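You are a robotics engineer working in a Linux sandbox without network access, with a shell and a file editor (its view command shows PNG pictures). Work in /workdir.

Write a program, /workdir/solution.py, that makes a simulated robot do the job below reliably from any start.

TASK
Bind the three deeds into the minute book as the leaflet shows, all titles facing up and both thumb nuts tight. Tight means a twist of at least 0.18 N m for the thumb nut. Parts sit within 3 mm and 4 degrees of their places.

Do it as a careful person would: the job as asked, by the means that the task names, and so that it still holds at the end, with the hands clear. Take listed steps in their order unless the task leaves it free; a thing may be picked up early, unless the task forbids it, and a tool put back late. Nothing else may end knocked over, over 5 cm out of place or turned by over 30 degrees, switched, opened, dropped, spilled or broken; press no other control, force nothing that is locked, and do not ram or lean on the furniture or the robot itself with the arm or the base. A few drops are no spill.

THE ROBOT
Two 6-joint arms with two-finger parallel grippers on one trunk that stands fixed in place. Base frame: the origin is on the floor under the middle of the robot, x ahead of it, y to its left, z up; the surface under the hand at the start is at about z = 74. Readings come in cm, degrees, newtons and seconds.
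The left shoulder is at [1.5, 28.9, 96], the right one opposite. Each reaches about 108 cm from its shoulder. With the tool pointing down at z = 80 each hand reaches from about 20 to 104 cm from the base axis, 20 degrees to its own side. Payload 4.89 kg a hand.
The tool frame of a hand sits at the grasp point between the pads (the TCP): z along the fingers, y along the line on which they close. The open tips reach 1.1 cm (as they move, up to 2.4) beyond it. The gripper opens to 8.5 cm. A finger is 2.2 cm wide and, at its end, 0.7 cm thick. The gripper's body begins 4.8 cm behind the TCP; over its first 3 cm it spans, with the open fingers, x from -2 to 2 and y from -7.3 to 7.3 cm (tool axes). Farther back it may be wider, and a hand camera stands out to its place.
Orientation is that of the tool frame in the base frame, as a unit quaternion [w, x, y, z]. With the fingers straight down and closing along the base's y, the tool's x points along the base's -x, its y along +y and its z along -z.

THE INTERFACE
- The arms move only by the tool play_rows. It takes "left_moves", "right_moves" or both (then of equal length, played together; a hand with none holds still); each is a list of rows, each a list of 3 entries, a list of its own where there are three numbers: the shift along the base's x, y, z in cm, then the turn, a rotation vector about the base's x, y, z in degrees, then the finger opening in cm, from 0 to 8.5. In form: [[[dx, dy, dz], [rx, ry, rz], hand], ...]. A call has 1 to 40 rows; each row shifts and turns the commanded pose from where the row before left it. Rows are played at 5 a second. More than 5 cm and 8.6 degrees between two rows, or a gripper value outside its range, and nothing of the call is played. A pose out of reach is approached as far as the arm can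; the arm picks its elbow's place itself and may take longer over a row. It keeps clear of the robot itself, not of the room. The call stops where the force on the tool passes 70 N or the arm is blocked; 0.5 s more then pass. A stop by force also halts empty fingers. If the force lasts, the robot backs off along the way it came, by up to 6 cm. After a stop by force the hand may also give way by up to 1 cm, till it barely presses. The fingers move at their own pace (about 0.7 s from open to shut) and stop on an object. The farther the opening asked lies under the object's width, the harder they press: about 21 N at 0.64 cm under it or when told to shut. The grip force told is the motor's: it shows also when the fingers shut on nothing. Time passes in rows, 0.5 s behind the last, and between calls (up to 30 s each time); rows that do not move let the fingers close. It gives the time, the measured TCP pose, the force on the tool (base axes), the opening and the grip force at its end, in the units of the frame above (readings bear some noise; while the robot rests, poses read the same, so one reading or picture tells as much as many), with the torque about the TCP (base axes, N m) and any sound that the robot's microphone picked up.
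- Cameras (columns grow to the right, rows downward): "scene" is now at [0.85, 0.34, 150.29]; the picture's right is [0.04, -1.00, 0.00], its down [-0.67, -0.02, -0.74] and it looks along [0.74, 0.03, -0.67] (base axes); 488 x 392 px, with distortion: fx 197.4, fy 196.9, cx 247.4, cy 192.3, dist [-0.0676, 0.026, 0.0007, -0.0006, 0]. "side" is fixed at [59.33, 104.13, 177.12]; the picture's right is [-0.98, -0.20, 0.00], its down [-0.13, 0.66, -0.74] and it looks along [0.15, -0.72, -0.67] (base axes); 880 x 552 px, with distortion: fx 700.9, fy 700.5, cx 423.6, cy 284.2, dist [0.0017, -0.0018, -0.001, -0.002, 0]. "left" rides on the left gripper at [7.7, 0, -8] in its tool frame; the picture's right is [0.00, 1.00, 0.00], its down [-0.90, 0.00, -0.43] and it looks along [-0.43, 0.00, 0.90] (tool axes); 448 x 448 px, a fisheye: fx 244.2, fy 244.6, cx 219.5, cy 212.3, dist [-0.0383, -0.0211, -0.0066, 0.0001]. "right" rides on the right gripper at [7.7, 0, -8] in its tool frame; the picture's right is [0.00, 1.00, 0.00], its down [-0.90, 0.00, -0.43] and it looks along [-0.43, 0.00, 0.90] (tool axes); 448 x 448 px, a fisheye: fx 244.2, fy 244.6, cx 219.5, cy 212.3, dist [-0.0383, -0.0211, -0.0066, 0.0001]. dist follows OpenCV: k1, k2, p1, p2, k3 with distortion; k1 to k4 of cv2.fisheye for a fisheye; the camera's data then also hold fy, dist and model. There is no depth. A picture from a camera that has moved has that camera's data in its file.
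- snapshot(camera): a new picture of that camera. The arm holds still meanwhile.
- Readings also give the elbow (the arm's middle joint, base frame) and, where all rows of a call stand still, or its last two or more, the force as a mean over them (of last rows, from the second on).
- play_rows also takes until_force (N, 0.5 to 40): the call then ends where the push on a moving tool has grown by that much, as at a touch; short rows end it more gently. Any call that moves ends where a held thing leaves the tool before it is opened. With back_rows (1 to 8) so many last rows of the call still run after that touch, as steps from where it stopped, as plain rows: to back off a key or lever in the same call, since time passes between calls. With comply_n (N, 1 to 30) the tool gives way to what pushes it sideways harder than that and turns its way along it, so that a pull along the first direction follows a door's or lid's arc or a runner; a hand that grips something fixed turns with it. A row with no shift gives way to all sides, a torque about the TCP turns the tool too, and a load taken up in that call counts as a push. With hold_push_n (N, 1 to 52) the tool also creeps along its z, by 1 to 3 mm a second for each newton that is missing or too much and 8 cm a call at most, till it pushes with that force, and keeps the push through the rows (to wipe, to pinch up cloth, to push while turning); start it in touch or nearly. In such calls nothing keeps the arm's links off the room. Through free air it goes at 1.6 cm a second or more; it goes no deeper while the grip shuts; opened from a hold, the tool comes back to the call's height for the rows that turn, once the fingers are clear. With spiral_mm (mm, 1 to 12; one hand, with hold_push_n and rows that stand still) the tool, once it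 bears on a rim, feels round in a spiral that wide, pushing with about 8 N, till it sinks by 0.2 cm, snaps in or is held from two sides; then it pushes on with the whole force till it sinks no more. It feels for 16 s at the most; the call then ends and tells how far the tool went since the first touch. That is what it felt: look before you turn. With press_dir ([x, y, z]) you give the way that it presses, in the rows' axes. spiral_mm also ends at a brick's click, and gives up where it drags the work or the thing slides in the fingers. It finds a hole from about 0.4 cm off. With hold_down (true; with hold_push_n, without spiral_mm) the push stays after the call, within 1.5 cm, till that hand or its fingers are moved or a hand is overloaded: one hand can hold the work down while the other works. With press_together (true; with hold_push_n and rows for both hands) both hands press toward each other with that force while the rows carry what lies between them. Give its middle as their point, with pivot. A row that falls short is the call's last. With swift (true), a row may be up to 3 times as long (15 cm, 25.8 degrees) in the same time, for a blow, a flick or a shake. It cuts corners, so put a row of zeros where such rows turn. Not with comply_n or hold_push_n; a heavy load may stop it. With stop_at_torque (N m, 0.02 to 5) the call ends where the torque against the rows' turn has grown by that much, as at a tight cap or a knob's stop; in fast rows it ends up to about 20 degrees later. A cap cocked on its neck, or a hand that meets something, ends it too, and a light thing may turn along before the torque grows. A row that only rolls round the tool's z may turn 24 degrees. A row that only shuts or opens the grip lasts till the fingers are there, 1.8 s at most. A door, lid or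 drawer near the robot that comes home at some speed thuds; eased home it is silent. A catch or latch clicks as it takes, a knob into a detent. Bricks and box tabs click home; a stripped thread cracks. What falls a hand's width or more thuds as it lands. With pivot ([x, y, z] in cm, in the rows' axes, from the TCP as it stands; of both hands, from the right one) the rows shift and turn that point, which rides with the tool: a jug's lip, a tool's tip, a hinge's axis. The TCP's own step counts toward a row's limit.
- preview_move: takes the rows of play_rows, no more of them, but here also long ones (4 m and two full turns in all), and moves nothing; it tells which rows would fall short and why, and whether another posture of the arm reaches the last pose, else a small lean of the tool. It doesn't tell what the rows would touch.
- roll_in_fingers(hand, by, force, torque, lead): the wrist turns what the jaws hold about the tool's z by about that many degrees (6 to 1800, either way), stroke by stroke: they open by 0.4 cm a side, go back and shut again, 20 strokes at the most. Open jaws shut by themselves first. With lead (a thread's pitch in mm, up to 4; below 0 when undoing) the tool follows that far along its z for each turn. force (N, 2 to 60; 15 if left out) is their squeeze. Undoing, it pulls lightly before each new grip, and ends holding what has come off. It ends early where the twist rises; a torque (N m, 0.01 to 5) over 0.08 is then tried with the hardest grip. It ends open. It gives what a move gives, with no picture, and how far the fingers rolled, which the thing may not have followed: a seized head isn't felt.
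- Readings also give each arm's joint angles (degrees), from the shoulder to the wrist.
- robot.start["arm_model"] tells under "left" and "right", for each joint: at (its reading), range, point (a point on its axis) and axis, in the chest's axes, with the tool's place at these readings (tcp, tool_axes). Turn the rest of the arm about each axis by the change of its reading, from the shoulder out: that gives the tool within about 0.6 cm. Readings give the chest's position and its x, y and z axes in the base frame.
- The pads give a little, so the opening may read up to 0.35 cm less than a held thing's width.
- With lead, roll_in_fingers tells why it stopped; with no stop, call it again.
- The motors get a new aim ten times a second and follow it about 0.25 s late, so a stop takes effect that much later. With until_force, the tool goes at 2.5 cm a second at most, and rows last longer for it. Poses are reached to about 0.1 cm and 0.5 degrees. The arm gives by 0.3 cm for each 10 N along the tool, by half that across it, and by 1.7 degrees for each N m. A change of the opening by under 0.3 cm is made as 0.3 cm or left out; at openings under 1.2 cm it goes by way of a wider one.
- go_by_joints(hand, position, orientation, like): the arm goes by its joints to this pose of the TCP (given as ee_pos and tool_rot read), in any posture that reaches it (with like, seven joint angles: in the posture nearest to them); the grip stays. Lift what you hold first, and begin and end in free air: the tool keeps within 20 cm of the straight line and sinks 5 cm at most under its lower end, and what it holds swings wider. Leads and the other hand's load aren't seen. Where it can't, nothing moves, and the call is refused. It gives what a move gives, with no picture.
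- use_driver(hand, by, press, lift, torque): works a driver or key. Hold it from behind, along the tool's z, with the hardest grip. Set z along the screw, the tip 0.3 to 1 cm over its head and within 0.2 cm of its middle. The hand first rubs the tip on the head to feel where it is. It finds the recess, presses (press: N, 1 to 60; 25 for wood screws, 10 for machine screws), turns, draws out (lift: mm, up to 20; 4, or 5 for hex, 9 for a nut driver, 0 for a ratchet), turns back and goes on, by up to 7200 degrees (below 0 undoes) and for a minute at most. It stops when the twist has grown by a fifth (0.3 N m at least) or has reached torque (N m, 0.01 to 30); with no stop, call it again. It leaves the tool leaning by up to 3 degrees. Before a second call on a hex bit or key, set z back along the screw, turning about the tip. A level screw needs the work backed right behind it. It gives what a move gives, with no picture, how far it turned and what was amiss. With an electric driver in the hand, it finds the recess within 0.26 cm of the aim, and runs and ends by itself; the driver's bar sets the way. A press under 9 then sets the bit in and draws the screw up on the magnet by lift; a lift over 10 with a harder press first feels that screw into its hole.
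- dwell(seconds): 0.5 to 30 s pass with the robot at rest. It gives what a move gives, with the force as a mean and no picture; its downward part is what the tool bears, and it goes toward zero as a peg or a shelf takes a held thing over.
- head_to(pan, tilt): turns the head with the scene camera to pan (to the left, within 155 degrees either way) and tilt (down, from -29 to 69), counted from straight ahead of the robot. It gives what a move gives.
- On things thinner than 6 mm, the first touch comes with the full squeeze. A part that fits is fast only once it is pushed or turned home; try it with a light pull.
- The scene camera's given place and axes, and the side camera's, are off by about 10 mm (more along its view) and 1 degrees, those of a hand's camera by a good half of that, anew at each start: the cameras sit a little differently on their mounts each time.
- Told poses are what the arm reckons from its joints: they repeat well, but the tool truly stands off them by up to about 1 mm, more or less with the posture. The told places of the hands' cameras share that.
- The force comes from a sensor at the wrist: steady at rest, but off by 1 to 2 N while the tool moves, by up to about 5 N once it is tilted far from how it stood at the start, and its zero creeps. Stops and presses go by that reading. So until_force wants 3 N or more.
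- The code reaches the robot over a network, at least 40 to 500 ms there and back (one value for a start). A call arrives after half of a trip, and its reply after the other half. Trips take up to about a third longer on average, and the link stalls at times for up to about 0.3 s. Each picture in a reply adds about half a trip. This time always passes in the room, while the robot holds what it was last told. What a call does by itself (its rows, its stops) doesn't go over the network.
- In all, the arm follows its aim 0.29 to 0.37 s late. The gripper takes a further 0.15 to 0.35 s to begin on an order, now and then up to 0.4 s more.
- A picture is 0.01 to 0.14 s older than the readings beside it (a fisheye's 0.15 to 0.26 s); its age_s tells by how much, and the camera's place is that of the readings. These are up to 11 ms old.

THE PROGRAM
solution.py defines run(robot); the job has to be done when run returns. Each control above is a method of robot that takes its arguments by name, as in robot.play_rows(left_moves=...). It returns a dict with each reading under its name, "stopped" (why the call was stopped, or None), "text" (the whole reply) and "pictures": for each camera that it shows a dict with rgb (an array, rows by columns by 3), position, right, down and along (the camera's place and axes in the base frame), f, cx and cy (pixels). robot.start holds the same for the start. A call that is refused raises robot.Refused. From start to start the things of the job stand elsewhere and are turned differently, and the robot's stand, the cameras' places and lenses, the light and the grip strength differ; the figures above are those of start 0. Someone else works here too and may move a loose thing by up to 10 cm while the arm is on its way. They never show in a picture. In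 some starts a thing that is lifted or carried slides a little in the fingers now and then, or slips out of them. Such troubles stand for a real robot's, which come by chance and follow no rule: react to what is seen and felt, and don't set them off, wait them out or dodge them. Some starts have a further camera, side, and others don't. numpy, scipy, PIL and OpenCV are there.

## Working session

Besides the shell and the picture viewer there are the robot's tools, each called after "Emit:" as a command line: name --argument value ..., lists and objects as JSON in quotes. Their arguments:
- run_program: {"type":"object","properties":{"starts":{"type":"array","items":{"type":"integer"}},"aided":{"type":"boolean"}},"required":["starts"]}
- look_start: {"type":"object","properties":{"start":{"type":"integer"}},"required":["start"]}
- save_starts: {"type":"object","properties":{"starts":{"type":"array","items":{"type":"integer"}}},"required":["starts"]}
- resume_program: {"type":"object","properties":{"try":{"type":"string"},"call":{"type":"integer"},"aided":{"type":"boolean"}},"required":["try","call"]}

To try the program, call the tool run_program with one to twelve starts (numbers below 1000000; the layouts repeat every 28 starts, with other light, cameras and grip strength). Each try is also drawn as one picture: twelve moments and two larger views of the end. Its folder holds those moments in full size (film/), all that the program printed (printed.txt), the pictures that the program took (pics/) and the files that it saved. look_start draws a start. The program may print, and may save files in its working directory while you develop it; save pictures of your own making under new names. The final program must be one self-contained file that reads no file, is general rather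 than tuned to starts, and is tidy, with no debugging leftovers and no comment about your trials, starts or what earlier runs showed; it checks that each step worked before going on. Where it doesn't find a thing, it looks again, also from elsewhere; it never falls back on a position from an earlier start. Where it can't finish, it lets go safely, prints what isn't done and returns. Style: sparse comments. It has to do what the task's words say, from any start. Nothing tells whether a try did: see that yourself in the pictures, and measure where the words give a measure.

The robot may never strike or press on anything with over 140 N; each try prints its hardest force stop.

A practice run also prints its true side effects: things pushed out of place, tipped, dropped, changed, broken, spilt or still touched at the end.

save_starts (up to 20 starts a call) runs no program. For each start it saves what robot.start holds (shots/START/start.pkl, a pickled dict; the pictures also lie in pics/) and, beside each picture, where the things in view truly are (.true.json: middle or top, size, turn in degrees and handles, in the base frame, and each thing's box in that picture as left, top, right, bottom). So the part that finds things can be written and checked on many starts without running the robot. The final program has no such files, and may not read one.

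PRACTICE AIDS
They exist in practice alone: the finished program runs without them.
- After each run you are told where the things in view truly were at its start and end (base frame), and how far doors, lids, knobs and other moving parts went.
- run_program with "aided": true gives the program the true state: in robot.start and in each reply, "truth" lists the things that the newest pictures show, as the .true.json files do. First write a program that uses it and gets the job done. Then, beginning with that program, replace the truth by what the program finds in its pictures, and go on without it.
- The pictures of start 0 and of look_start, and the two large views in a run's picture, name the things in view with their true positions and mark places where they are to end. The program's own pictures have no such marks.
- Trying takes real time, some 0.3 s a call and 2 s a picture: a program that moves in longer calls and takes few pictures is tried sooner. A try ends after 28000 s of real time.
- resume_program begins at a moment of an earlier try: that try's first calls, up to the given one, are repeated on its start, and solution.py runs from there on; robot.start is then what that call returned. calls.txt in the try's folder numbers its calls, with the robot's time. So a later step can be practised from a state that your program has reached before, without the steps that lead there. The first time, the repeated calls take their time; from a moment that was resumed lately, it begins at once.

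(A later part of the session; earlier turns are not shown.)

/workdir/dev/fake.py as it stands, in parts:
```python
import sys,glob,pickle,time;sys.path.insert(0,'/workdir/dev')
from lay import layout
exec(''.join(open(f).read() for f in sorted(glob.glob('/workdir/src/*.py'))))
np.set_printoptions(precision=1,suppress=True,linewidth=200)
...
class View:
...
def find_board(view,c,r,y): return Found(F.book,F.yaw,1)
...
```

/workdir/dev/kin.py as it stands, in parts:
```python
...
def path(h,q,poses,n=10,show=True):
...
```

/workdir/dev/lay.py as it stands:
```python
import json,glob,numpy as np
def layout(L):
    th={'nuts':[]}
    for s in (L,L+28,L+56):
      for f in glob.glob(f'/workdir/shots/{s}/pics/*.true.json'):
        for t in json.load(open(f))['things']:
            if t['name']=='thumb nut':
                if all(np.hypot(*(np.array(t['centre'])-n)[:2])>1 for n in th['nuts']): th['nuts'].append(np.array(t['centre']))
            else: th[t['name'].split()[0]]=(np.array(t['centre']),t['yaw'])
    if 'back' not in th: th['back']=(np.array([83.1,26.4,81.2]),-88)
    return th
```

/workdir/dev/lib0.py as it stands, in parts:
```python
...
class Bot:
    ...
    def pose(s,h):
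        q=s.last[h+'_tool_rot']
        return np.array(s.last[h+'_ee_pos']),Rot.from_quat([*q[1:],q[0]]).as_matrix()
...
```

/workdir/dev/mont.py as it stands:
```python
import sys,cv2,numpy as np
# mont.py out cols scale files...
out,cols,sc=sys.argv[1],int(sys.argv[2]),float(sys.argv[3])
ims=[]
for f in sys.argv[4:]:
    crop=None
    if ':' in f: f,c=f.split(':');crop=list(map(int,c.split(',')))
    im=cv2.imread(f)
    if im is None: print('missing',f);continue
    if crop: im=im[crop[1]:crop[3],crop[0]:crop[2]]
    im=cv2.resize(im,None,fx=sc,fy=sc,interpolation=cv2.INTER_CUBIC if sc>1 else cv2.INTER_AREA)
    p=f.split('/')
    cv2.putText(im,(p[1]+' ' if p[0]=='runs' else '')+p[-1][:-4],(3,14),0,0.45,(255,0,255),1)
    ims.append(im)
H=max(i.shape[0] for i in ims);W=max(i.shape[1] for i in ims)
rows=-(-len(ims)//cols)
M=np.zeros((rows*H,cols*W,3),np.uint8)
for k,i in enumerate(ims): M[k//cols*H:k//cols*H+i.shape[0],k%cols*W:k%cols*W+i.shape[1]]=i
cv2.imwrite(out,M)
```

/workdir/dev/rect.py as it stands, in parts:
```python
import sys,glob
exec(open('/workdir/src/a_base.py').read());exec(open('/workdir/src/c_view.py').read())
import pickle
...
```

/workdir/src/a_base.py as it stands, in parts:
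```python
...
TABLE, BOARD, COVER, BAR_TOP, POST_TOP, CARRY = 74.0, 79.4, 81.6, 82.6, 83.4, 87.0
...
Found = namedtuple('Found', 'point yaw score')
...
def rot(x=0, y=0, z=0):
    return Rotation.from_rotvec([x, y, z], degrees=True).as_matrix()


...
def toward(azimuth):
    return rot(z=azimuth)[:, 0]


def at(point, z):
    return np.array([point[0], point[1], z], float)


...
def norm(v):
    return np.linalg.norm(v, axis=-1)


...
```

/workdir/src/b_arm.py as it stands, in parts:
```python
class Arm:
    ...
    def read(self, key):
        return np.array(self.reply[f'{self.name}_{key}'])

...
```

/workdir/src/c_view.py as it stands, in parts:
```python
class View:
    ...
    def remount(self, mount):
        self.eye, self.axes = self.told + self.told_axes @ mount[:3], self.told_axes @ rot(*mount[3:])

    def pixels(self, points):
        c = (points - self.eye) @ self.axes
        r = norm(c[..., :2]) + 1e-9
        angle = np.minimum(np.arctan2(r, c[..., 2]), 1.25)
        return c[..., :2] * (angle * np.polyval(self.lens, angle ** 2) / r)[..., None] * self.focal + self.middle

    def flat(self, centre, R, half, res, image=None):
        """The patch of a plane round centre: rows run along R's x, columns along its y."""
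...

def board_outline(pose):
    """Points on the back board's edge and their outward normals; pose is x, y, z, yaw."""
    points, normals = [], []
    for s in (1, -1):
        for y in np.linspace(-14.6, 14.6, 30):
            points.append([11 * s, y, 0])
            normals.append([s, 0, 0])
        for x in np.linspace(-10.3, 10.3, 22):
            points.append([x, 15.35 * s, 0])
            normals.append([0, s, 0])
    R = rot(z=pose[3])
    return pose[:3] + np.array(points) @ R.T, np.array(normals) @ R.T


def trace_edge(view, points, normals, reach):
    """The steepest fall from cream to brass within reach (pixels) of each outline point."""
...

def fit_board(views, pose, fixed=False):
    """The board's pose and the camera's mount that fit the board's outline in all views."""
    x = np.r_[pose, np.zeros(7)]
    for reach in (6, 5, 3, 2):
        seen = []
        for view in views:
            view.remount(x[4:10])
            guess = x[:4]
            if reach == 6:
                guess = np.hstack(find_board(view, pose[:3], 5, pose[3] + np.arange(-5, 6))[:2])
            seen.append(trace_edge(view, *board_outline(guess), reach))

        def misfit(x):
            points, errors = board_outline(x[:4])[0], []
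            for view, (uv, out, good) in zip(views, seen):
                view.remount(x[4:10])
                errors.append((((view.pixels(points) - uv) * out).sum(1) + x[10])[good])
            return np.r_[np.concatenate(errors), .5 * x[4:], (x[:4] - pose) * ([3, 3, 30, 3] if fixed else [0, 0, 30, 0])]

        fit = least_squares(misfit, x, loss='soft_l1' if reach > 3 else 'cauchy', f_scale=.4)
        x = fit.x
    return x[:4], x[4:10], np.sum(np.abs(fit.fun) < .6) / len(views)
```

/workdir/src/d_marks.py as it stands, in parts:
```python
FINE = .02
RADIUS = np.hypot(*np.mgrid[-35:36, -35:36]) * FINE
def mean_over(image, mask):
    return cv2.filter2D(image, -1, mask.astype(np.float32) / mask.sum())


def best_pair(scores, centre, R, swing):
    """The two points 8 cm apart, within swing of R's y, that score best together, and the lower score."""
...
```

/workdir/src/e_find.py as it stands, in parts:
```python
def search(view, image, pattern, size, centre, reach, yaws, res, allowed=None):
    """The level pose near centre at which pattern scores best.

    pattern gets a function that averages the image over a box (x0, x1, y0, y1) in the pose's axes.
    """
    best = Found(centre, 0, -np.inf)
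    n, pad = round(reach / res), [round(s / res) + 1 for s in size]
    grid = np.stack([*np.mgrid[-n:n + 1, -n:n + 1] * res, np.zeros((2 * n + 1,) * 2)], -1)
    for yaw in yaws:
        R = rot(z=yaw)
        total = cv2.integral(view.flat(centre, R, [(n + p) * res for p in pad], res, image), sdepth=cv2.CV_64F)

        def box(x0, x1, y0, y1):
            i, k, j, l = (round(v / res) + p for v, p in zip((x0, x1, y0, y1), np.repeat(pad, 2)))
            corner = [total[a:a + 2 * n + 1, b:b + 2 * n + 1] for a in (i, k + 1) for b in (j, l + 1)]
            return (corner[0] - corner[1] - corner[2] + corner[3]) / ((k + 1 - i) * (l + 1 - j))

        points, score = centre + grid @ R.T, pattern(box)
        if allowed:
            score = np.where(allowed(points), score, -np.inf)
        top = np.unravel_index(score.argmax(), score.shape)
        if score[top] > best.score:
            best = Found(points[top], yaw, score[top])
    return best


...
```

```bash
cd /workdir && python3 dev/mont.py w/m.png 4 1 runs/025_start27/v00[1-4].png runs/025_start18/v00[1-4].png runs/025_start18/v053.png runs/025_start5/v01[1-3].png; sed -n 56,66p runs/025_start5/printed.txt | cut -c1-200; sed -n 290,303p runs/025_start8/printed.txt | cut -c1-200; sed -n 440,448p runs/025_start1/printed.txt | cut -c1-330
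```

```text
  t=97 r [74.37 23.12 85.02] dP [ 0.02 -0.05 -0.  ] dR [ 0.4  0.5 -0.1] F [3.8, 3.8, -1.3] M [-0.04, -0.09, -0.49] g 1.81 0.1
  t=98 l [ 86.91  27.49 107.95] dP [-0.01  0.03 -0.05] dR [-0. -0. -0.] F [-1.3, -0.4, -0.4] M [0.04, -0.18, 0.02] g 8.53 0.0
  t=104 l [ 55.    50.01 112.05] dP [0.   0.01 0.05] dR [-0.3 -0.2  0. ] F [0.0, 0.0, 0.3] M [0.01, -0.02, 0.0] g 8.53 0.0
  t=106 r [ 74.29  23.11 104.05] dP [-0.06 -0.06  0.05] dR [0.4 0.6 0. ] F [3.5, 3.3, -1.4] M [-0.03, -0.1, -0.42] g 1.81 0.1
  t=113 r [ 50.   -28.58 121.74] dP [ 0.    0.02 -0.06] dR [-0.5 -0.3 -0.4] F [-0.1, 1.1, 0.0] M [-0.18, -0.02, -0.01] g 1.81 0.0
  t=116 r [ 54.94 -50.02 112.03] dP [-0.06 -0.02  0.03] dR [-0.5 -0.3 -0.4] F [-0.2, 1.1, 0.8] M [-0.17, 0.01, 0.0] g 1.81 0.0
the holes were not seen; trying again
STEP lay yellow deed t=116
FIND find_plate yellow deed Found(point=([74.22, 45.41, 96.  ]), yaw=(18.5), score=(-0.026314375729961592)) 0.1s
FIND find_plate yellow deed Found(point=([ 89.19, -14.41,  96.  ]), yaw=(2.5), score=(0.8364352441160138)) 0.1s
  t=120 r [ 83.01  -6.88 110.43] dP [-0.06  0.03  0.01] dR [-0.6  0.  -0.1] F [0.0, 1.3, 0.1] M [-0.19, 0.0, -0.01] g 3.0 0.0
  t=485 l [74.95 29.88 84.25] dP [-0.   -0.01  0.  ] dR [-0.1 -0.2 -0.1] F [-0.9, 0.1, -0.2] M [-0.09, -0.08, 0.12] g 1.98 34.6
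  t=486 l [74.93 29.88 89.52] dP [-0.02 -0.01  0.02] dR [ 0.1 -0.2 -0.2] F [-0.6, -0.3, -2.3] M [-0.13, -0.06, 0.05] g 1.98 34.2
  t=488 l [84.14 30.52 89.48] dP [-0.09 -0.07 -0.02] dR [-0.1 -0.2  0.1] F [-1.5, 0.1, -2.0] M [-0.15, -0.15, 0.17] g 1.98 34.8
  t=489 l [88.16 30.8  86.72] dP [-0.06 -0.02 -0.03] dR [-0.1 -0.2  0.1] F [-0.8, 0.2, -1.9] M [-0.16, -0.07, 0.1] g 1.98 34.6
LOOK v038 left | yellow punched deed [79.0, 29.5, 79.7] y-87.0 t0.0 z[79.4, 80.0]; green punched deed [79.1, 29.5, 80.3] y-87.0 t0.0 z[80.0, 80.6]; blue punched deed [79.0, 29.4, 80.9] y-87.0 t0.0 z[8
FIND find_holes [[88.42 26.03 85.07]  [87.97 34.26 85.07]] 0.1s
  t=491 l [88.24 30.59 86.52] dP [-0.06 -0.03  0.04] dR [-0.1 -0.2  0.1] F [-1.5, 0.1, -1.6] M [-0.1, -0.14, 0.16] g 1.98 35.3
LOOK v039 left | yellow punched deed [79.0, 29.5, 79.7] y-87.0 t0.0 z[79.4, 80.0]; green punched deed [79.1, 29.5, 80.3] y-87.0 t0.0 z[80.0, 80.6]; blue punched deed [79.0, 29.4, 80.9] y-87.0 t0.0 z[8
FIND find_holes None 0.1s
FIND find_holes None 0.1s
the holes were not seen; trying again
  t=492 l [88.23 30.6  86.5 ] dP [-0.07 -0.02  0.02] dR [-0.1 -0.2  0.1] F [-1.7, 0.1, -1.5] M [-0.08, -0.16, 0.18] g 1.98 34.3
  t=494 l [88.26 30.68 85.93] dP [0. 0. 0.] dR [0. 0. 0.] F [-1.7, 2.2, -2.5] M [-0.15, -0.07, 0.05] g 1.98 34.6 NOTOK q [-14  54   0  59 104  46  76] stopped in row 4 (left hand): the force on the to
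  t=496 l [88.27 30.64 85.97] dP [ 0.01 -0.04  0.04] dR [0. 0. 0.] F [-0.8, 0.3, -1.4] M [-0.18, -0.09, 0.07] g 3.2 0.0
  t=705 l [91.96 23.94 85.08] dP [ 0.   -0.06 -0.28] dR [-0.3 -0.4 -0.3] F [-7.9, 2.4, 15.2] M [0.0, 0.17, -0.05] g 3.4 2.1
  t=707 l [92.01 24.01 85.17] dP [ 0.05  0.01 -0.19] dR [-0.  -0.3 -0.2] F [-4.5, 3.6, 15.2] M [0.05, 0.04, -0.06] g 2.48 37.7
  t=708 l [92.01 24.01 85.17] dP [ 0.05 -0.01 -0.19] dR [-0.  -0.3 -0.2] F [-4.4, 3.6, 15.0] M [0.05, 0.05, -0.04] g 2.48 37.8
  t=710 l [92.01 24.01 85.17] dP [ 0.05 -0.01 -0.19] dR [-0.  -0.3 -0.2] F [0.0, 0.5, 0.5] M [-0.07, 0.02, -0.06] g 3.36 0.1
STEP spin -11.763998635780071 24 t=710
  t=711 l [92.01 24.01 85.17] dP [ 0.05 -0.01 -0.19] dR [-0.  -0.3 -0.2] F [-0.1, 0.7, 0.7] M [-0.08, 0.03, -0.07] g 3.36 0.0
  t=742 l [92.71 23.54 85.12] dP [0. 0. 0.] dR [0. 0. 0.] F [0.5, 1.6, 4.1] M [-0.16, 0.03, -0.11] g 3.04 0.1 NOTOK q [  2  52   0  74 160  84  -9] stopped in row 3 (left hand): the held thing left the tool; the commanded pose is now the measured one
the thumb nut could not be run down; trying again
  t=744 l [ 92.69  23.46 103.91] dP [-0.02 -0.08 -0.09] dR [ 0.3 -0.2  0.1] F [-0.1, 0.4, 0.9] M [-0.04, 0.03, -0.06] g 3.32 0.1
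```

View /workdir/w/m.png

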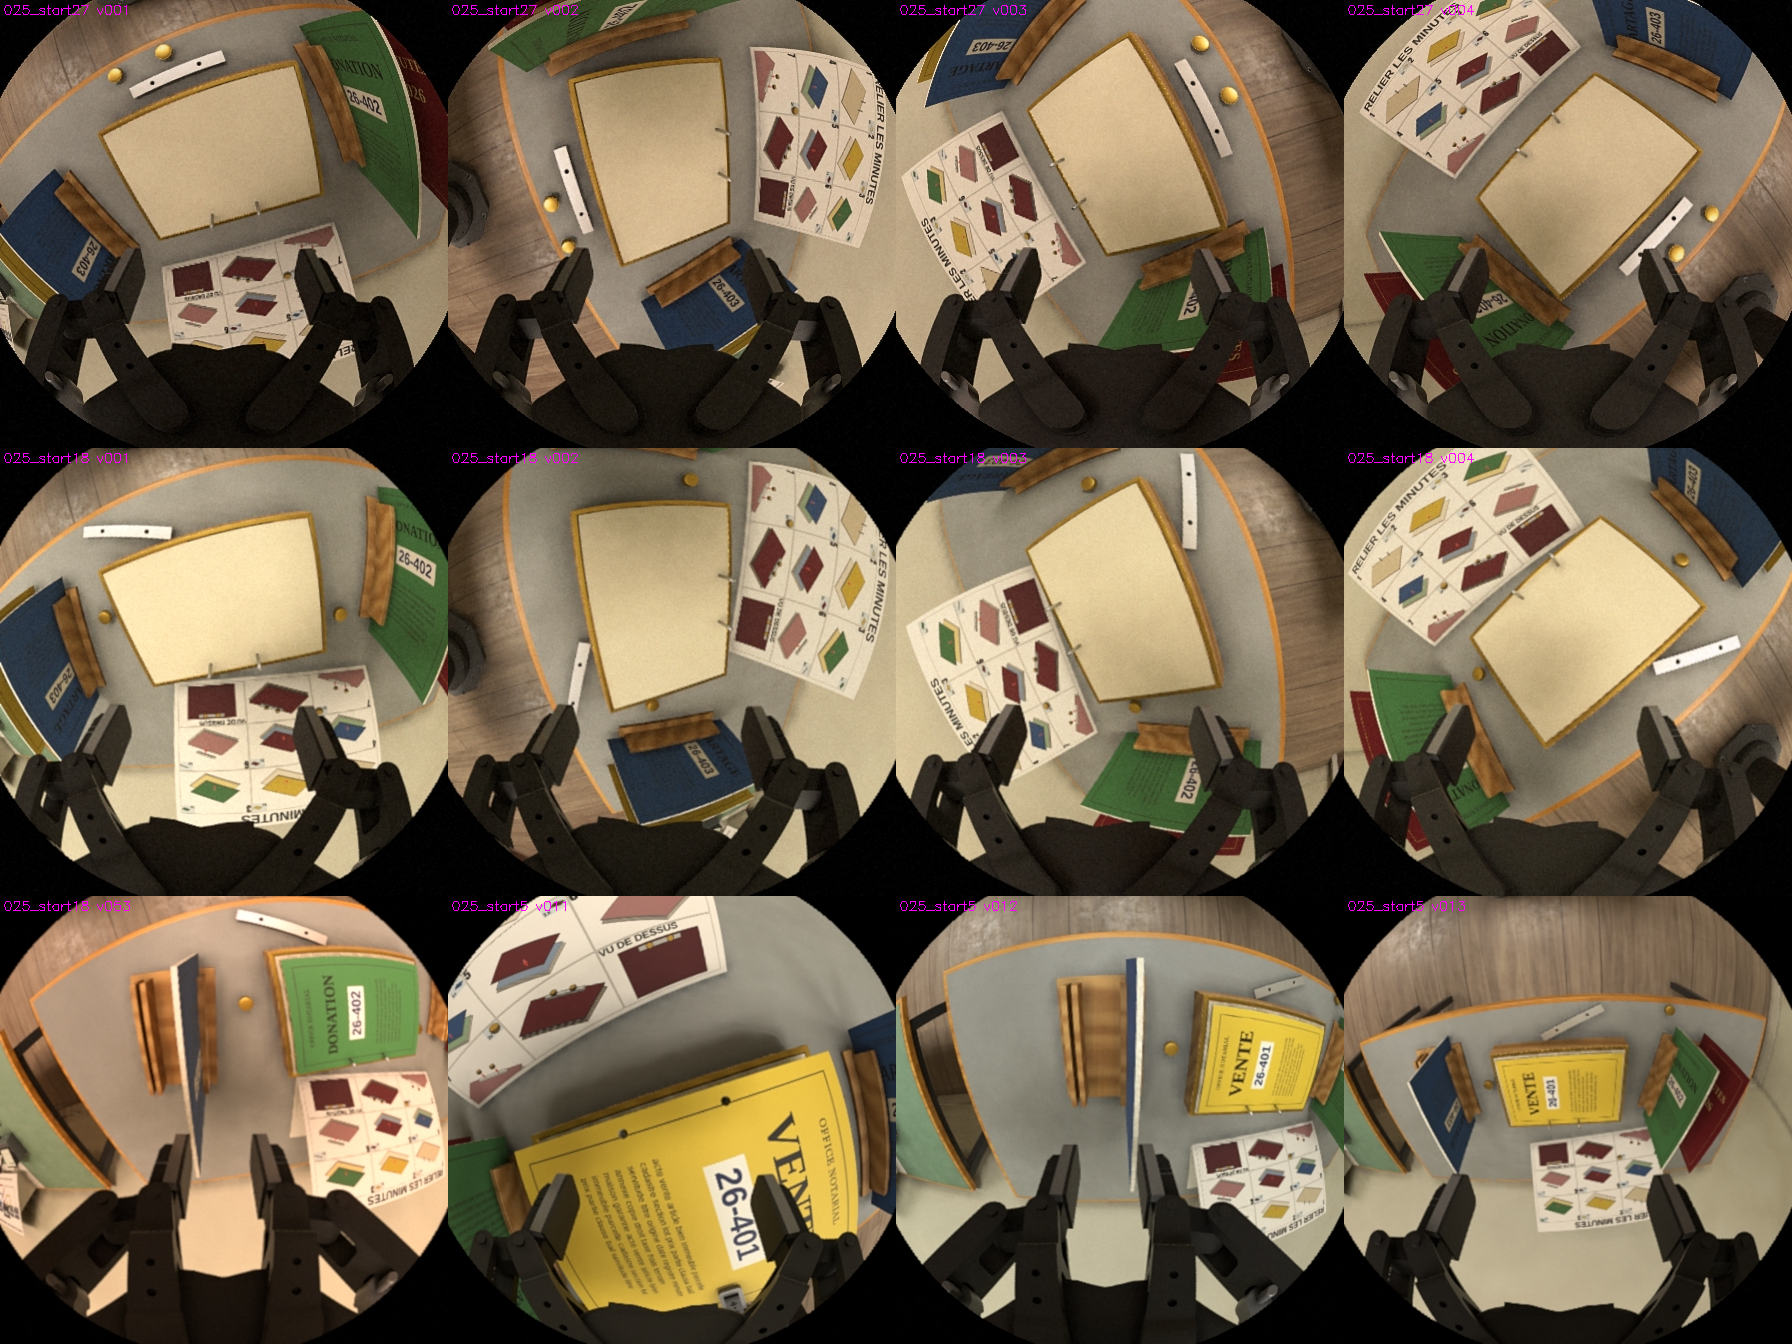

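```bash
cd /workdir && cat > dev/lib.py <<'EOF'
import sys,glob,pickle,json,time;sys.path.insert(0,'/workdir/dev')
exec(''.join(open(f).read() for f in sorted(glob.glob('/workdir/src/*.py'))))
np.set_printoptions(precision=2,suppress=True,linewidth=200)
def load(f):
    d=pickle.load(open(f,'rb'));v=View(d['pic'],d['mount'],d.get('cast',np.zeros(2)));v.d=d;v.name=f.split('/')[-2][4:].replace('start','')+' '+f.split('/')[-1][:-4];return v
def V(run,n): return load(glob.glob(f'/workdir/runs/{run}/v{n:03d}*.pkl')[0])
def truth(v,key): return [t for t in v.d['truth'] or [] if key in t['name']]
def sheet(ims,cols,out,names=None):
    H=max(i.shape[0] for i in ims)+2;W=max(i.shape[1] for i in ims)+2
    M=np.zeros((-(-len(ims)//cols)*H,cols*W,3),np.uint8)
    for k,i in enumerate(ims):
        i=np.ascontiguousarray(i.clip(0,255).astype(np.uint8))
        if i.ndim==2: i=cv2.cvtColor(i,cv2.COLOR_GRAY2RGB)
        if names: cv2.putText(i,names[k],(3,12),0,.4,(255,0,255),1)
        M[k//cols*H:k//cols*H+i.shape[0],k%cols*W:k%cols*W+i.shape[1]]=i
    cv2.imwrite(out,M[:,:,::-1])
EOF
cat > dev/t17.py <<'EOF'
exec(open('/workdir/dev/lib.py').read())
for s in (27,18,0):
    r=f'025_start{s}';v=V(r,0);b=find_board(v,[84,18],30,range(-30,31,2));print(s,b,truth(v,'back')[0]['centre'])
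    for n in range(1,9):
        v=V(r,n);f=find_board(v,b.point,5,b.yaw+np.arange(-5,6));uv,out,good=trace_edge(v,*board_outline(np.hstack(f[:2])),6);print('  ',n,f.point,f.yaw,'%.2f'%f.score,good.sum())
EOF
python3 dev/t17.py; grep -E 'find_holes|t=.* r \[7' runs/025_start5/printed.txt | head -8 | cut -c1-200
```

```text
  t=78 r [73.48 23.31 86.89] dP [-0.01 -0.04 -0.02] dR [-0.1  0.1  0. ] F [2.9, 3.3, -3.9] M [-0.05, 0.18, -0.42] g 0.59 36.0
  t=88 r [79.46 23.75 85.94] dP [-0.02  0.04  0.03] dR [-0.1  0.1  0. ] F [2.6, 3.4, -4.3] M [-0.04, 0.12, -0.46] g 0.59 36.1
FIND find_holes None 0.1s
FIND find_holes None 0.1s
  t=90 r [79.47 23.75 85.94] dP [-0.01  0.04  0.03] dR [-0.1  0.1  0. ] F [2.9, 3.4, -4.6] M [-0.05, 0.07, -0.45] g 0.59 36.4
  t=91 r [79.33 23.56 84.73] dP [0. 0. 0.] dR [0. 0. 0.] F [3.2, 3.9, -3.1] M [-0.07, -0.05, -0.49] g 0.59 36.5 NOTOK q [  43   79    0   23    8 -128  -88] stopped in row 5 (right hand): the force on
  t=93 r [79.34 23.56 84.7 ] dP [ 0.01  0.   -0.03] dR [ 0.4  0.5 -0.1] F [3.7, 3.3, -2.8] M [-0.05, -0.07, -0.42] g 1.81 0.7
  t=97 r [74.37 23.12 85.02] dP [ 0.02 -0.05 -0.  ] dR [ 0.4  0.5 -0.1] F [3.8, 3.8, -1.3] M [-0.04, -0.09, -0.49] g 1.81 0.1Traceback (most recent call last):
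  File "/workdir/dev/t17.py", line 3, in <module>
    r=f'025_start{s}';v=V(r,0);b=find_board(v,[84,18],30,range(-30,31,2));print(s,b,truth(v,'back')[0]['centre'])
                                                                                    ~~~~~~~~~~~~~~~^^^
IndexError: list index out of range
```

```bash
cd /workdir && sed -i "s/,truth(v,'back')\[0\]\['centre'\])/)/" dev/t17.py && python3 dev/t17.py; cat > dev/t18.py <<'EOF'
exec(open('/workdir/dev/lib.py').read())
ims=[]
for r,n,c,yaw in(('025_start5',11,[98.2,24.8,85.2],3.4),('025_start8',38,[88.3,30,85.07],3.3),('025_start8',39,[88.3,30,84.85],3.3)):
    v=V(r,n);print([ (t['name'],t['centre'],t['tilt'],t['foot_top_z']) for t in v.d['truth'] if t['name'][:3] in('yel','cla')]);R=rot(z=yaw);centre=np.array(c);reach=2.2
    patch = cv2.GaussianBlur(v.flat(centre, R, (reach + .7, reach + 4.7), FINE), (0, 0), 1.5)
    ground = cv2.medianBlur(patch.astype(np.uint8), 75).astype(np.float32)
    odd = np.minimum(norm(np.log((patch + 10) / (ground + 10))) / .5, 1)
    score = mean_over(odd, RADIUS < .35) - mean_over(odd, (RADIUS > .38) & (RADIUS < .6))
    p,q=best_pair([score[30:-30,30:-30]]*2,centre,R,2);print(p,q,norm(p[1]-p[0]))
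    ims+=[patch,score*400]
sheet(ims,2,'/workdir/w/m.png')
EOF
python3 dev/t18.py
```

```text
27 Found(point=array([86.75, 14.75, 79.4 ]), yaw=0, score=np.float64(0.725071223438591))
   1 [86.75 14.5  79.4 ] 0 0.22 78
   2 [86.78 14.   79.4 ] 2 0.36 75
   3 [86.4  16.23 79.4 ] 4 0.24 81
   4 [86.14 15.95 79.4 ] 5 0.21 68
   5 [86.75 14.75 79.4 ] 1 0.71 104
   6 [87.02 14.52 79.4 ] 5 0.20 66
   7 [86.79 14.   79.4 ] 3 0.36 81
   8 [86.42 16.23 79.4 ] 3 0.24 83
18 Found(point=array([86.75, 25.1 , 79.4 ]), yaw=2, score=np.float64(0.7042220231585048))
   1 [87.   25.11 79.4 ] 3 0.86 104
   2 [87.   25.11 79.4 ] 3 0.81 104
   3 [86.78 24.6  79.4 ] 3 0.82 102
   4 [87.28 24.63 79.4 ] 3 0.78 104
   5 [86.28 24.33 79.4 ] 2 0.76 104
   6 [87.29 24.38 79.4 ] 3 0.73 104
   7 [86.25 25.08 79.4 ] 2 0.75 103
   8 [87.23 25.63 79.4 ] 3 0.68 104
0 Found(point=array([86.09,  4.82, 79.4 ]), yaw=-4, score=np.float64(0.7328353512742007))
   1 [86.58  4.79 79.4 ] -4 0.86 104
   2 [87.03  4.   79.4 ] -4 0.74 104
   3 [85.53  4.11 79.4 ] -4 0.79 104
   4 [86.    3.58 79.4 ] -4 0.77 104
   5 [85.77  3.84 79.4 ] -4 0.83 103
   6 [86.48  3.29 79.4 ] -4 0.74 104
   7 [85.8   4.34 79.4 ] -4 0.83 104
   8 [86.55  4.29 79.4 ] -4 0.70 104
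[('yellow punched deed', [88.9, 24.4, 85.1], 5, [84.0, 86.3]), ('clamp bar', [72.2, 26.6, 74.5], 0, [74.0, 75.0])]
[[98.13 20.85 85.2 ]
 [97.71 29.02 85.2 ]] 0.5331028 8.180220045940084
[('yellow punched deed', [79.0, 29.5, 79.7], 0, [79.4, 80.0]), ('clamp bar', [88.2, 30.0, 84.6], 0, [84.1, 85.1])]
[[88.41 26.02 85.07]
 [87.95 34.27 85.07]] 0.52467716 8.260024213039575
[('yellow punched deed', [79.0, 29.5, 79.7], 0, [79.4, 80.0]), ('clamp bar', [88.3, 29.8, 84.3], 0, [83.8, 84.8])]
[[88.5  25.84 84.85]
 [88.02 34.09 84.85]] 0.54617953 8.259999999999996
```

View /workdir/w/m.png

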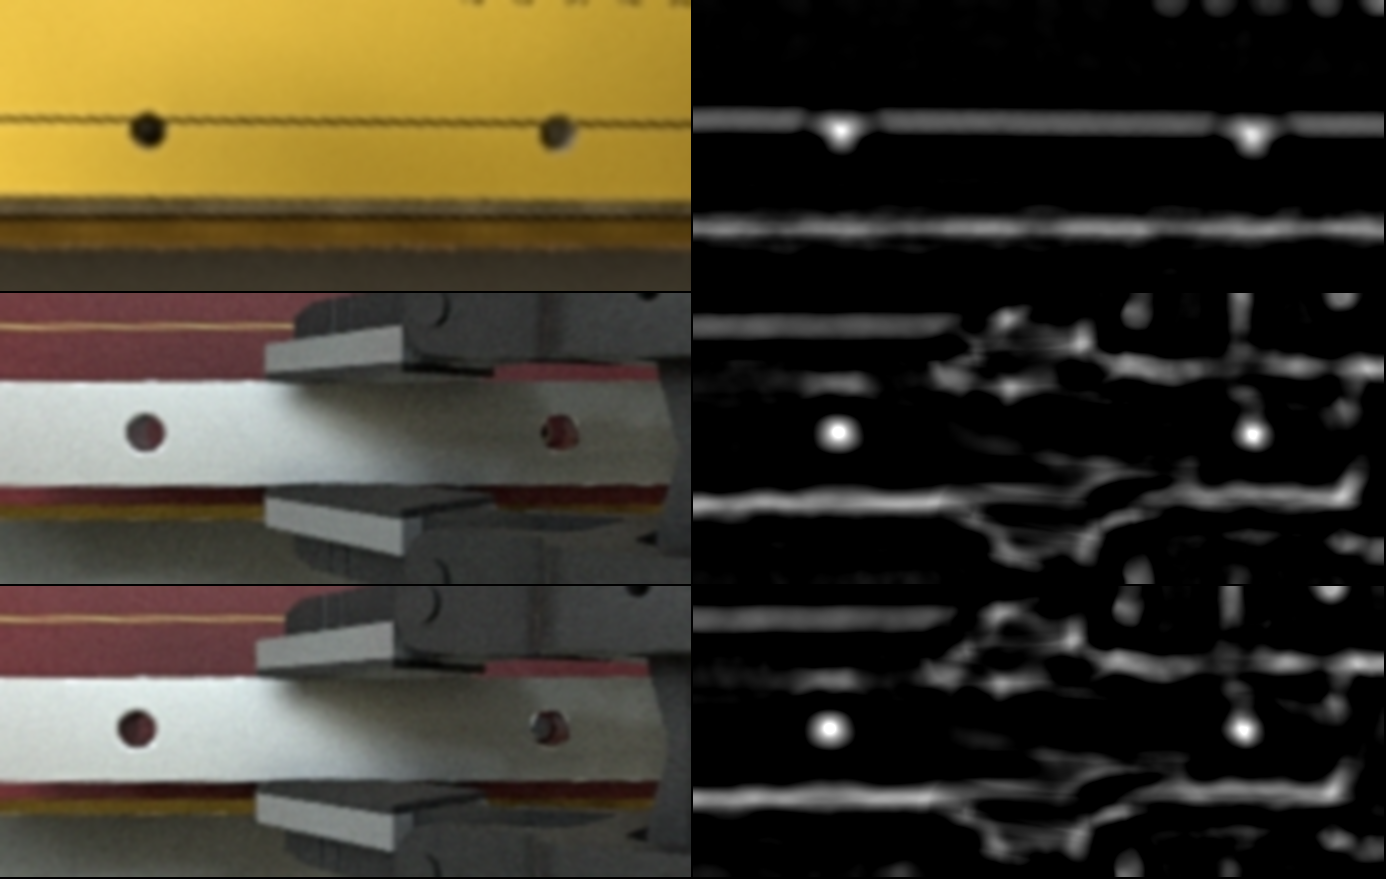

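```bash
cd /workdir && python3 - <<'EOF'
s=open('src/c_view.py').read()
i=s.index('def fit_board(')
s=s[:i]+'''def fit_board(views, board, fixed=False):
    """The board and the camera's mount that fit its outline in all views; the score is the share that fits."""
    def roughly(view, mount):
        view.remount(mount)
        return find_board(view, board.point, 6, board.yaw + np.arange(-5, 6))

    mounts = [np.array([0, 0, depth, 0, 0, 0]) for depth in np.arange(-4, 4.1, .8)]
    x = np.r_[board.point[:2], board.yaw, max(mounts, key=lambda mount: sum(roughly(view, mount).score for view in views)), 0]
    for reach in (6, 5, 3, 2):
        seen = []
        for view in views:
            view.remount(x[3:9])
            guess = roughly(view, x[3:9])[:2] if reach == 6 else (x[:2], x[2])
            seen.append(trace_edge(view, *board_outline(*guess), reach))

        def misfit(x):
            points, errors = board_outline(x[:2], x[2])[0], []
            for view, (uv, out, good) in zip(views, seen):
                view.remount(x[3:9])
                errors.append((((view.pixels(points) - uv) * out).sum(1) + x[9])[good])
            return np.r_[np.concatenate(errors), .3 * x[3:], 3 * fixed * (x[:3] - [*board.point[:2], board.yaw])]

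        fit = least_squares(misfit, x, loss='soft_l1' if reach > 3 else 'cauchy', f_scale=.4)
        x = fit.x
    return Found(at(x, BOARD), x[2], np.sum(np.abs(fit.fun[:-10]) < .6) / (104 * len(views))), x[3:9]


'''
s=s.replace('''def board_outline(pose):
    """Points on the back board's edge and their outward normals; pose is x, y, z, yaw."""''','''def board_outline(centre, yaw):
    """Points on the back board's edge and their outward normals."""''')
s=s.replace('''    R = rot(z=pose[3])
    return pose[:3] + np.array''','''    R = rot(z=yaw)
    return at(centre, BOARD) + np.array''')
open('src/c_view.py','w').write(s)
EOF
cat > dev/t17.py <<'EOF'
exec(open('/workdir/dev/lib.py').read())
from lay import layout
for s in (27,18,0,1,5,7,8,15,16,17,19,22):
    r=f'025_start{s}';v=V(r,0);b=find_board(v,[84,18],30,range(-30,31,2));c,y=layout(s%28)['back'];t=time.time()
    f,m=fit_board([V(r,n) for n in range(1,5)],b);out='%2d L %s %.1f %.2f %s'%(s,(f.point-c)[:2],f.yaw-y-90,f.score,m)
    if s!=27:
        f,m=fit_board([V(r,n) for n in range(5,9)],f);out+=' R %s %.1f %.2f %s'%((f.point-c)[:2],f.yaw-y-90,f.score,m)
    print(out,'%.1fs'%(time.time()-t))
EOF
python3 dev/t17.py
python3 - <<'EOF'
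import re,glob,numpy as np
for f in sorted(glob.glob('/workdir/runs/025_*/printed.txt')):
    out=[];n=0
    for l in open(f):
        if l.startswith('STEP'):
            if n: out.append('[%d]'%n)
            n=0;inside=l.split()[1] in('thread_plate',)
            if l.split()[1] in('thread_plate','fit_bar'): out.append('|')
        m=re.match(r'FIND find_holes \[\[(.*?)\]\s*\[(.*?)\]',l)
        if m: a,b=(np.array(x.split(),float) for x in m.groups());out.append('%.2f'%np.linalg.norm(a-b));n=0;cnt=True
        elif l.startswith('LOOK') or 'rise' in l: 
            if n and cnt: out.append('[%d]'%n)
            cnt=False;n=0
        elif l.startswith('  t=') and out and cnt: n+=1
        elif not out: cnt=False
    print(f.split('/')[3],' '.join(out))
EOF
```

```text
27 L [-0.1  -0.02] -0.1 0.99 [-0.17  0.35 -2.51  0.17 -0.09 -0.35] 1.3s
18 L [ 0.09 -0.1 ] -0.2 0.87 [ 0.44 -0.27 -0.38 -0.75 -0.66 -0.12] R [-0.06 -0.09] -0.5 0.87 [-0.06  0.53  0.37 -0.17  0.17 -0.12] 2.6s
 0 L [-0.02  0.05] 0.1 0.94 [-0.44 -0.2  -0.57 -0.65 -0.44  0.71] R [-0.16 -0.07] 0.1 0.89 [ 0.12  0.72  0.71  0.48 -0.24  0.67] 2.6s
 1 L [-0.05 -0.01] -0.4 0.99 [-0.49 -0.01 -0.05 -0.51  0.2   0.09] R [-0.06  0.  ] -0.5 0.98 [-0.18  0.15  0.28  1.13 -0.06  0.55] 2.5s
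 5 L [ 0.02 -0.02] -0.7 0.69 [ 0.08 -0.72  0.08 -0.39 -0.08  0.45] R [0.08 0.07] -0.7 0.99 [ 0.42 -0.06  0.29 -0.12  0.29  0.93] 2.6s
 7 L [-0.   -0.05] 0.4 0.99 [-0.21 -0.22 -0.52 -0.19  0.74  0.35] R [-0.1  -0.02] 0.7 0.99 [ 0.21  0.06  0.19 -0.97  0.14 -0.55] 2.6s
 8 L [ 0.03 -0.  ] 0.3 0.99 [ 0.25 -0.02  0.2   0.43  0.18 -0.23] R [-0.05  0.03] 0.3 0.98 [ 0.29  0.19 -0.45 -0.12  0.06 -0.14] 2.5s
15 L [-0.02  0.  ] 0.0 0.99 [-0.42  0.05 -1.23 -0.57 -0.13  0.21] R [-0.09 -0.06] -0.1 0.98 [ 0.3   0.35 -0.5  -0.17 -0.43 -0.13] 2.6s
16 L [ 0.01 -0.01] 0.2 0.93 [-0.06  0.23  0.39 -0.84  0.63 -0.1 ] R [-0.03 -0.03] -0.3 0.99 [-0.1   0.1  -0.82  0.73 -0.12  0.27] 2.6s
17 L [ 0.12 -0.09] -0.2 1.00 [-0.75  0.07 -1.62 -0.46 -0.3  -0.63] R [0.12 0.03] -0.5 0.99 [-0.29 -0.33  0.26  0.08 -0.19 -0.13] 2.7s
19 L [ 0.02 -0.01] 0.1 0.99 [-0.59 -0.19 -1.39 -0.16  0.72  0.21] R [ 0.02 -0.02] 0.4 0.99 [ 0.7  -0.06  0.29  0.03  0.87 -0.18] 2.6s
22 L [-0.02  0.  ] -0.1 0.98 [ 0.18 -0.3   0.25 -0.39  0.71 -0.11] R [0.02 0.15] -0.2 0.99 [-0.33 -0.61  0.79 -0.29  0.29 -0.02] 2.6s
025_start0 | 8.10 [1] 8.12 [6] | 7.75 [1] 7.76 [7] | 8.08 [1] 8.08 [6] | 7.76 [1] 7.81 [1] 7.80 [1] 7.81 [20] | 8.16 [1] 8.16 [1] 8.14 [1] 8.20 [1] 8.16 [20] [2]
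025_start1 | 8.04 [1] 8.06 [6] | 8.00 [1] 8.02 [1] 7.98 [1] 8.02 [1] 8.02 [1] 8.00 [16] | 8.08 [1] 8.08 [1] 8.16 [6] | 8.04 [1] 8.06 [6] | 8.00 [1] 8.00 [1] 8.02 [11] [2]
025_start15 | 8.16 [1] 8.14 [6] | 7.93 [1] 7.96 [7] | 8.16 [1] 8.14 [6] | 8.01 [1] 8.04 [6] | 8.16 [1] 8.20 [1] 8.14 [11] [2]
025_start16 | 8.04 [1] 7.99 [1] 8.00 [13] | 7.94 [1] 7.94 [6] | 7.97 [1] 7.98 [1] 8.00 [17] | 7.93 [1] 7.94 [6] | 8.07 [1] 8.08 [51] [2]
025_start17 | 8.07 [1] 8.08 [6] | 8.00 [1] 7.97 [1] 7.98 [11] | 8.06 [1] 8.06 [1] 8.02 [7] | 8.05 [1] 8.04 [1] 8.04 [6] | 8.18 [1] 8.16 [1] 8.14 [13] [2]
025_start18 | 8.02 [1] 8.01 [6] | 7.97 [1] 7.99 [33]
025_start19 | 8.07 [1] 8.08 [6] | 8.01 [1] 8.06 [1] 8.02 [6] | 8.08 [1] 8.06 [12] | 8.05 [1] 8.04 [6] | 8.18 [1] 8.17 [1] 8.18 [12] [2]
025_start22 | 8.02 [1] 8.01 [7] | 8.06 [1] 8.04 [1] 8.04 [1] 8.04 [6] | 8.02 [1] 8.00 [6] | 8.10 [1] 8.12 [6] | 8.22 [1] 8.20 [1] 8.22 [1] 8.24 [6] [2]
025_start27 
025_start5 |
025_start7 | 8.05 [1] 8.08 [6] | 8.05 [1] 8.01 [11] | 8.06 [1] 8.04 [6] | 8.08 [1] 8.09 [6] | 8.12 [1] 8.14 [1] 8.18 [6] [2]
025_start8 | 8.11 [1] 8.10 [6] | 7.90 [1] 7.92 [20] | 8.10 [1] 8.10 [1] 8.12 [6] | 7.96 [1] 7.95 [6] | 8.24 [1] | | |
```

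```bash
cd /workdir && cat > dev/t19.py <<'EOF'
exec(open('/workdir/dev/lib.py').read())
import re
from lay import layout
for f in sorted(glob.glob(f'/workdir/runs/{sys.argv[1]}_*/')):
    s=int(f.split('start')[1][:-1]);c,y=layout(s%28)['back'];B=rot(z=y+90);out='%3d'%s
    lines=open(f+('log.txt' if glob.glob(f+'log.txt') else 'printed.txt')).read().split('\n');i=0;name=None
    for i,l in enumerate(lines):
        if l.startswith('STEP lay') or l.startswith('STEP fit_bar'): name=l.split()[2] if 'lay' in l else 'clamp'
        if l.startswith('FIND find_holes [[') and all(x.startswith('  t=') for x in lines[i+1:i+4]):
            look=[x for x in lines[:i] if x.startswith('LOOK')][-1];v=V(f.split('/')[-2],int(look.split()[1][1:4]));t=truth(v,name)
            P=[]
            for x in lines[i+1:]:
                m=re.match(r'  t=\d+ \w \[(.*?)\] dP \[(.*?)\].* g ([\d.]+)',x)
                if not m or (P and float(m[3])>g+.3): break
                g=float(m[3]);P.append(np.array(m[1].split(),float)-np.array(m[2].split(),float))
            out+=' |%s n%2d feel %s'%(name[0],len(P),((P[-1]-P[0])@B)[:2].round(2))
            if t:
                t=t[0];h=np.array(t['centre'])+(0 if name=='clamp' else (9.3*toward(t['yaw']+90)));out+=' true %s z%.1f t%d'%((((h-c)@B)[:2]-[9.3,0]).round(1),t['foot_top_z'][0],t['tilt'])
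    print(out.replace('[ ','[').replace('  ',' '))
EOF
python3 dev/t19.py 025
```

```text
 0 |y n 4 feel [-0. 0.] true [-0.  0.2] z83.5 t5 |g n 5 feel [-0.07 -0.04] true [0.1 0.2] z83.3 t5 |b n 4 feel [-0. -0.] true [0.1 0. ] z83.6 t4 |r n18 feel [-0.2  0.06] true [0.2 0.1] z83.3 t5 |c n18 feel [-0.32 -0.03] true [0.1 0.1] z83.7 t5
 1 |y n 4 feel [0. 0.] true [0.1 -0.1] z83.4 t5 |g n14 feel [0.  0.11] true [0.3 -0.1] z83.4 t5 |b n 4 feel [0. -0.] true [0.1 -0.1] z83.5 t4 |r n 4 feel [-0. 0.] true [0.2 -0.1] z83.4 t5 |c n 9 feel [-0.01 0.18] true [-0. -0.2] z83.5 t0
 15 |y n 4 feel [0. 0.] true [0.1 -0. ] z83.6 t5 |g n 5 feel [-0.07 -0.03] true [0.2 -0. ] z83.5 t5 |b n 4 feel [0. 0.] true [0.1 -0.1] z83.5 t4 |r n 4 feel [0. -0.] true [0.2 -0. ] z83.5 t5 |c n 9 feel [-0.01 0.18] true [-0. -0.2] z83.7 t0
 16 |y n11 feel [-0.21 -0. ] true [0.3 0.1] z83.4 t5 |g n 4 feel [0. -0.] true [0.1 0. ] z83.5 t5 |b n15 feel [0.12 0.19] true [0.3 0. ] z83.4 t4 |r n 4 feel [0. 0.] true [0.2 0.1] z83.5 t5 |c n49 feel [-0.27 0.57] true [0.2 -0.1] z83.6 t9
 17 |y n 4 feel [0. 0.] true [0.2 0. ] z83.4 t4 |g n 9 feel [-0.02 0.18] true [0.2 -0.1] z83.3 t5 |b n 5 feel [-0.07 -0.03] true [0.3 0. ] z83.3 t5 |r n 4 feel [0. -0.] true [0.2 -0.1] z83.4 t5 |c n11 feel [-0.22 0.09] true [0. -0.1] z83.8 t0
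 18 |y n 4 feel [0. 0.] true [-0. 0.] z83.5 t4 |g n31 feel [-0.24 -0.1 ] true [0.3 0.1] z83.2 t5
 19 |y n 4 feel [0. 0.] true [0.2 -0.1] z83.2 t5 |g n 4 feel [0. 0.] true [0.1 -0. ] z83.5 t4 |b n10 feel [-0.14 0.13] true [0.2 -0.1] z83.4 t5 |r n 4 feel [0. 0.] true [0.1 0.1] z83.3 t5 |c n10 feel [-0.14 0.13] true [0. -0.1] z83.8 t0
 22 |y n 5 feel [-0.07 -0.04] true [0.1 0.1] z83.2 t5 |g n 4 feel [0. 0.] true [0.2 0. ] z83.4 t5 |b n 4 feel [0. 0.] true [0.1 0.1] z83.3 t5 |r n 4 feel [0. 0.] true [0.1 -0.1] z83.3 t5 |c n 4 feel [0. -0.] true [-0.1 0.1] z83.8 t5
 27
 5
 7 |y n 4 feel [-0. -0.] true [0.1 -0.1] z83.5 t4 |g n 9 feel [0.03 0.08] true [0.2 -0.1] z83.4 t4 |b n 4 feel [-0. -0.] true [0.1 0.1] z83.5 t4 |r n 4 feel [-0. 0.] true [0.1 -0.1] z83.4 t5 |c n 4 feel [-0. -0.] true [-0.2 -0. ] z83.8 t0
 8 |y n 4 feel [-0. 0.] true [0.1 -0. ] z83.4 t4 |g n18 feel [-0.09 -0.04] true [0.2 0.1] z83.4 t4 |b n 4 feel [0. -0.] true [0.1 0.2] z83.4 t5 |r n 4 feel [-0. -0.] true [0.2 0.1] z83.4 t4
```

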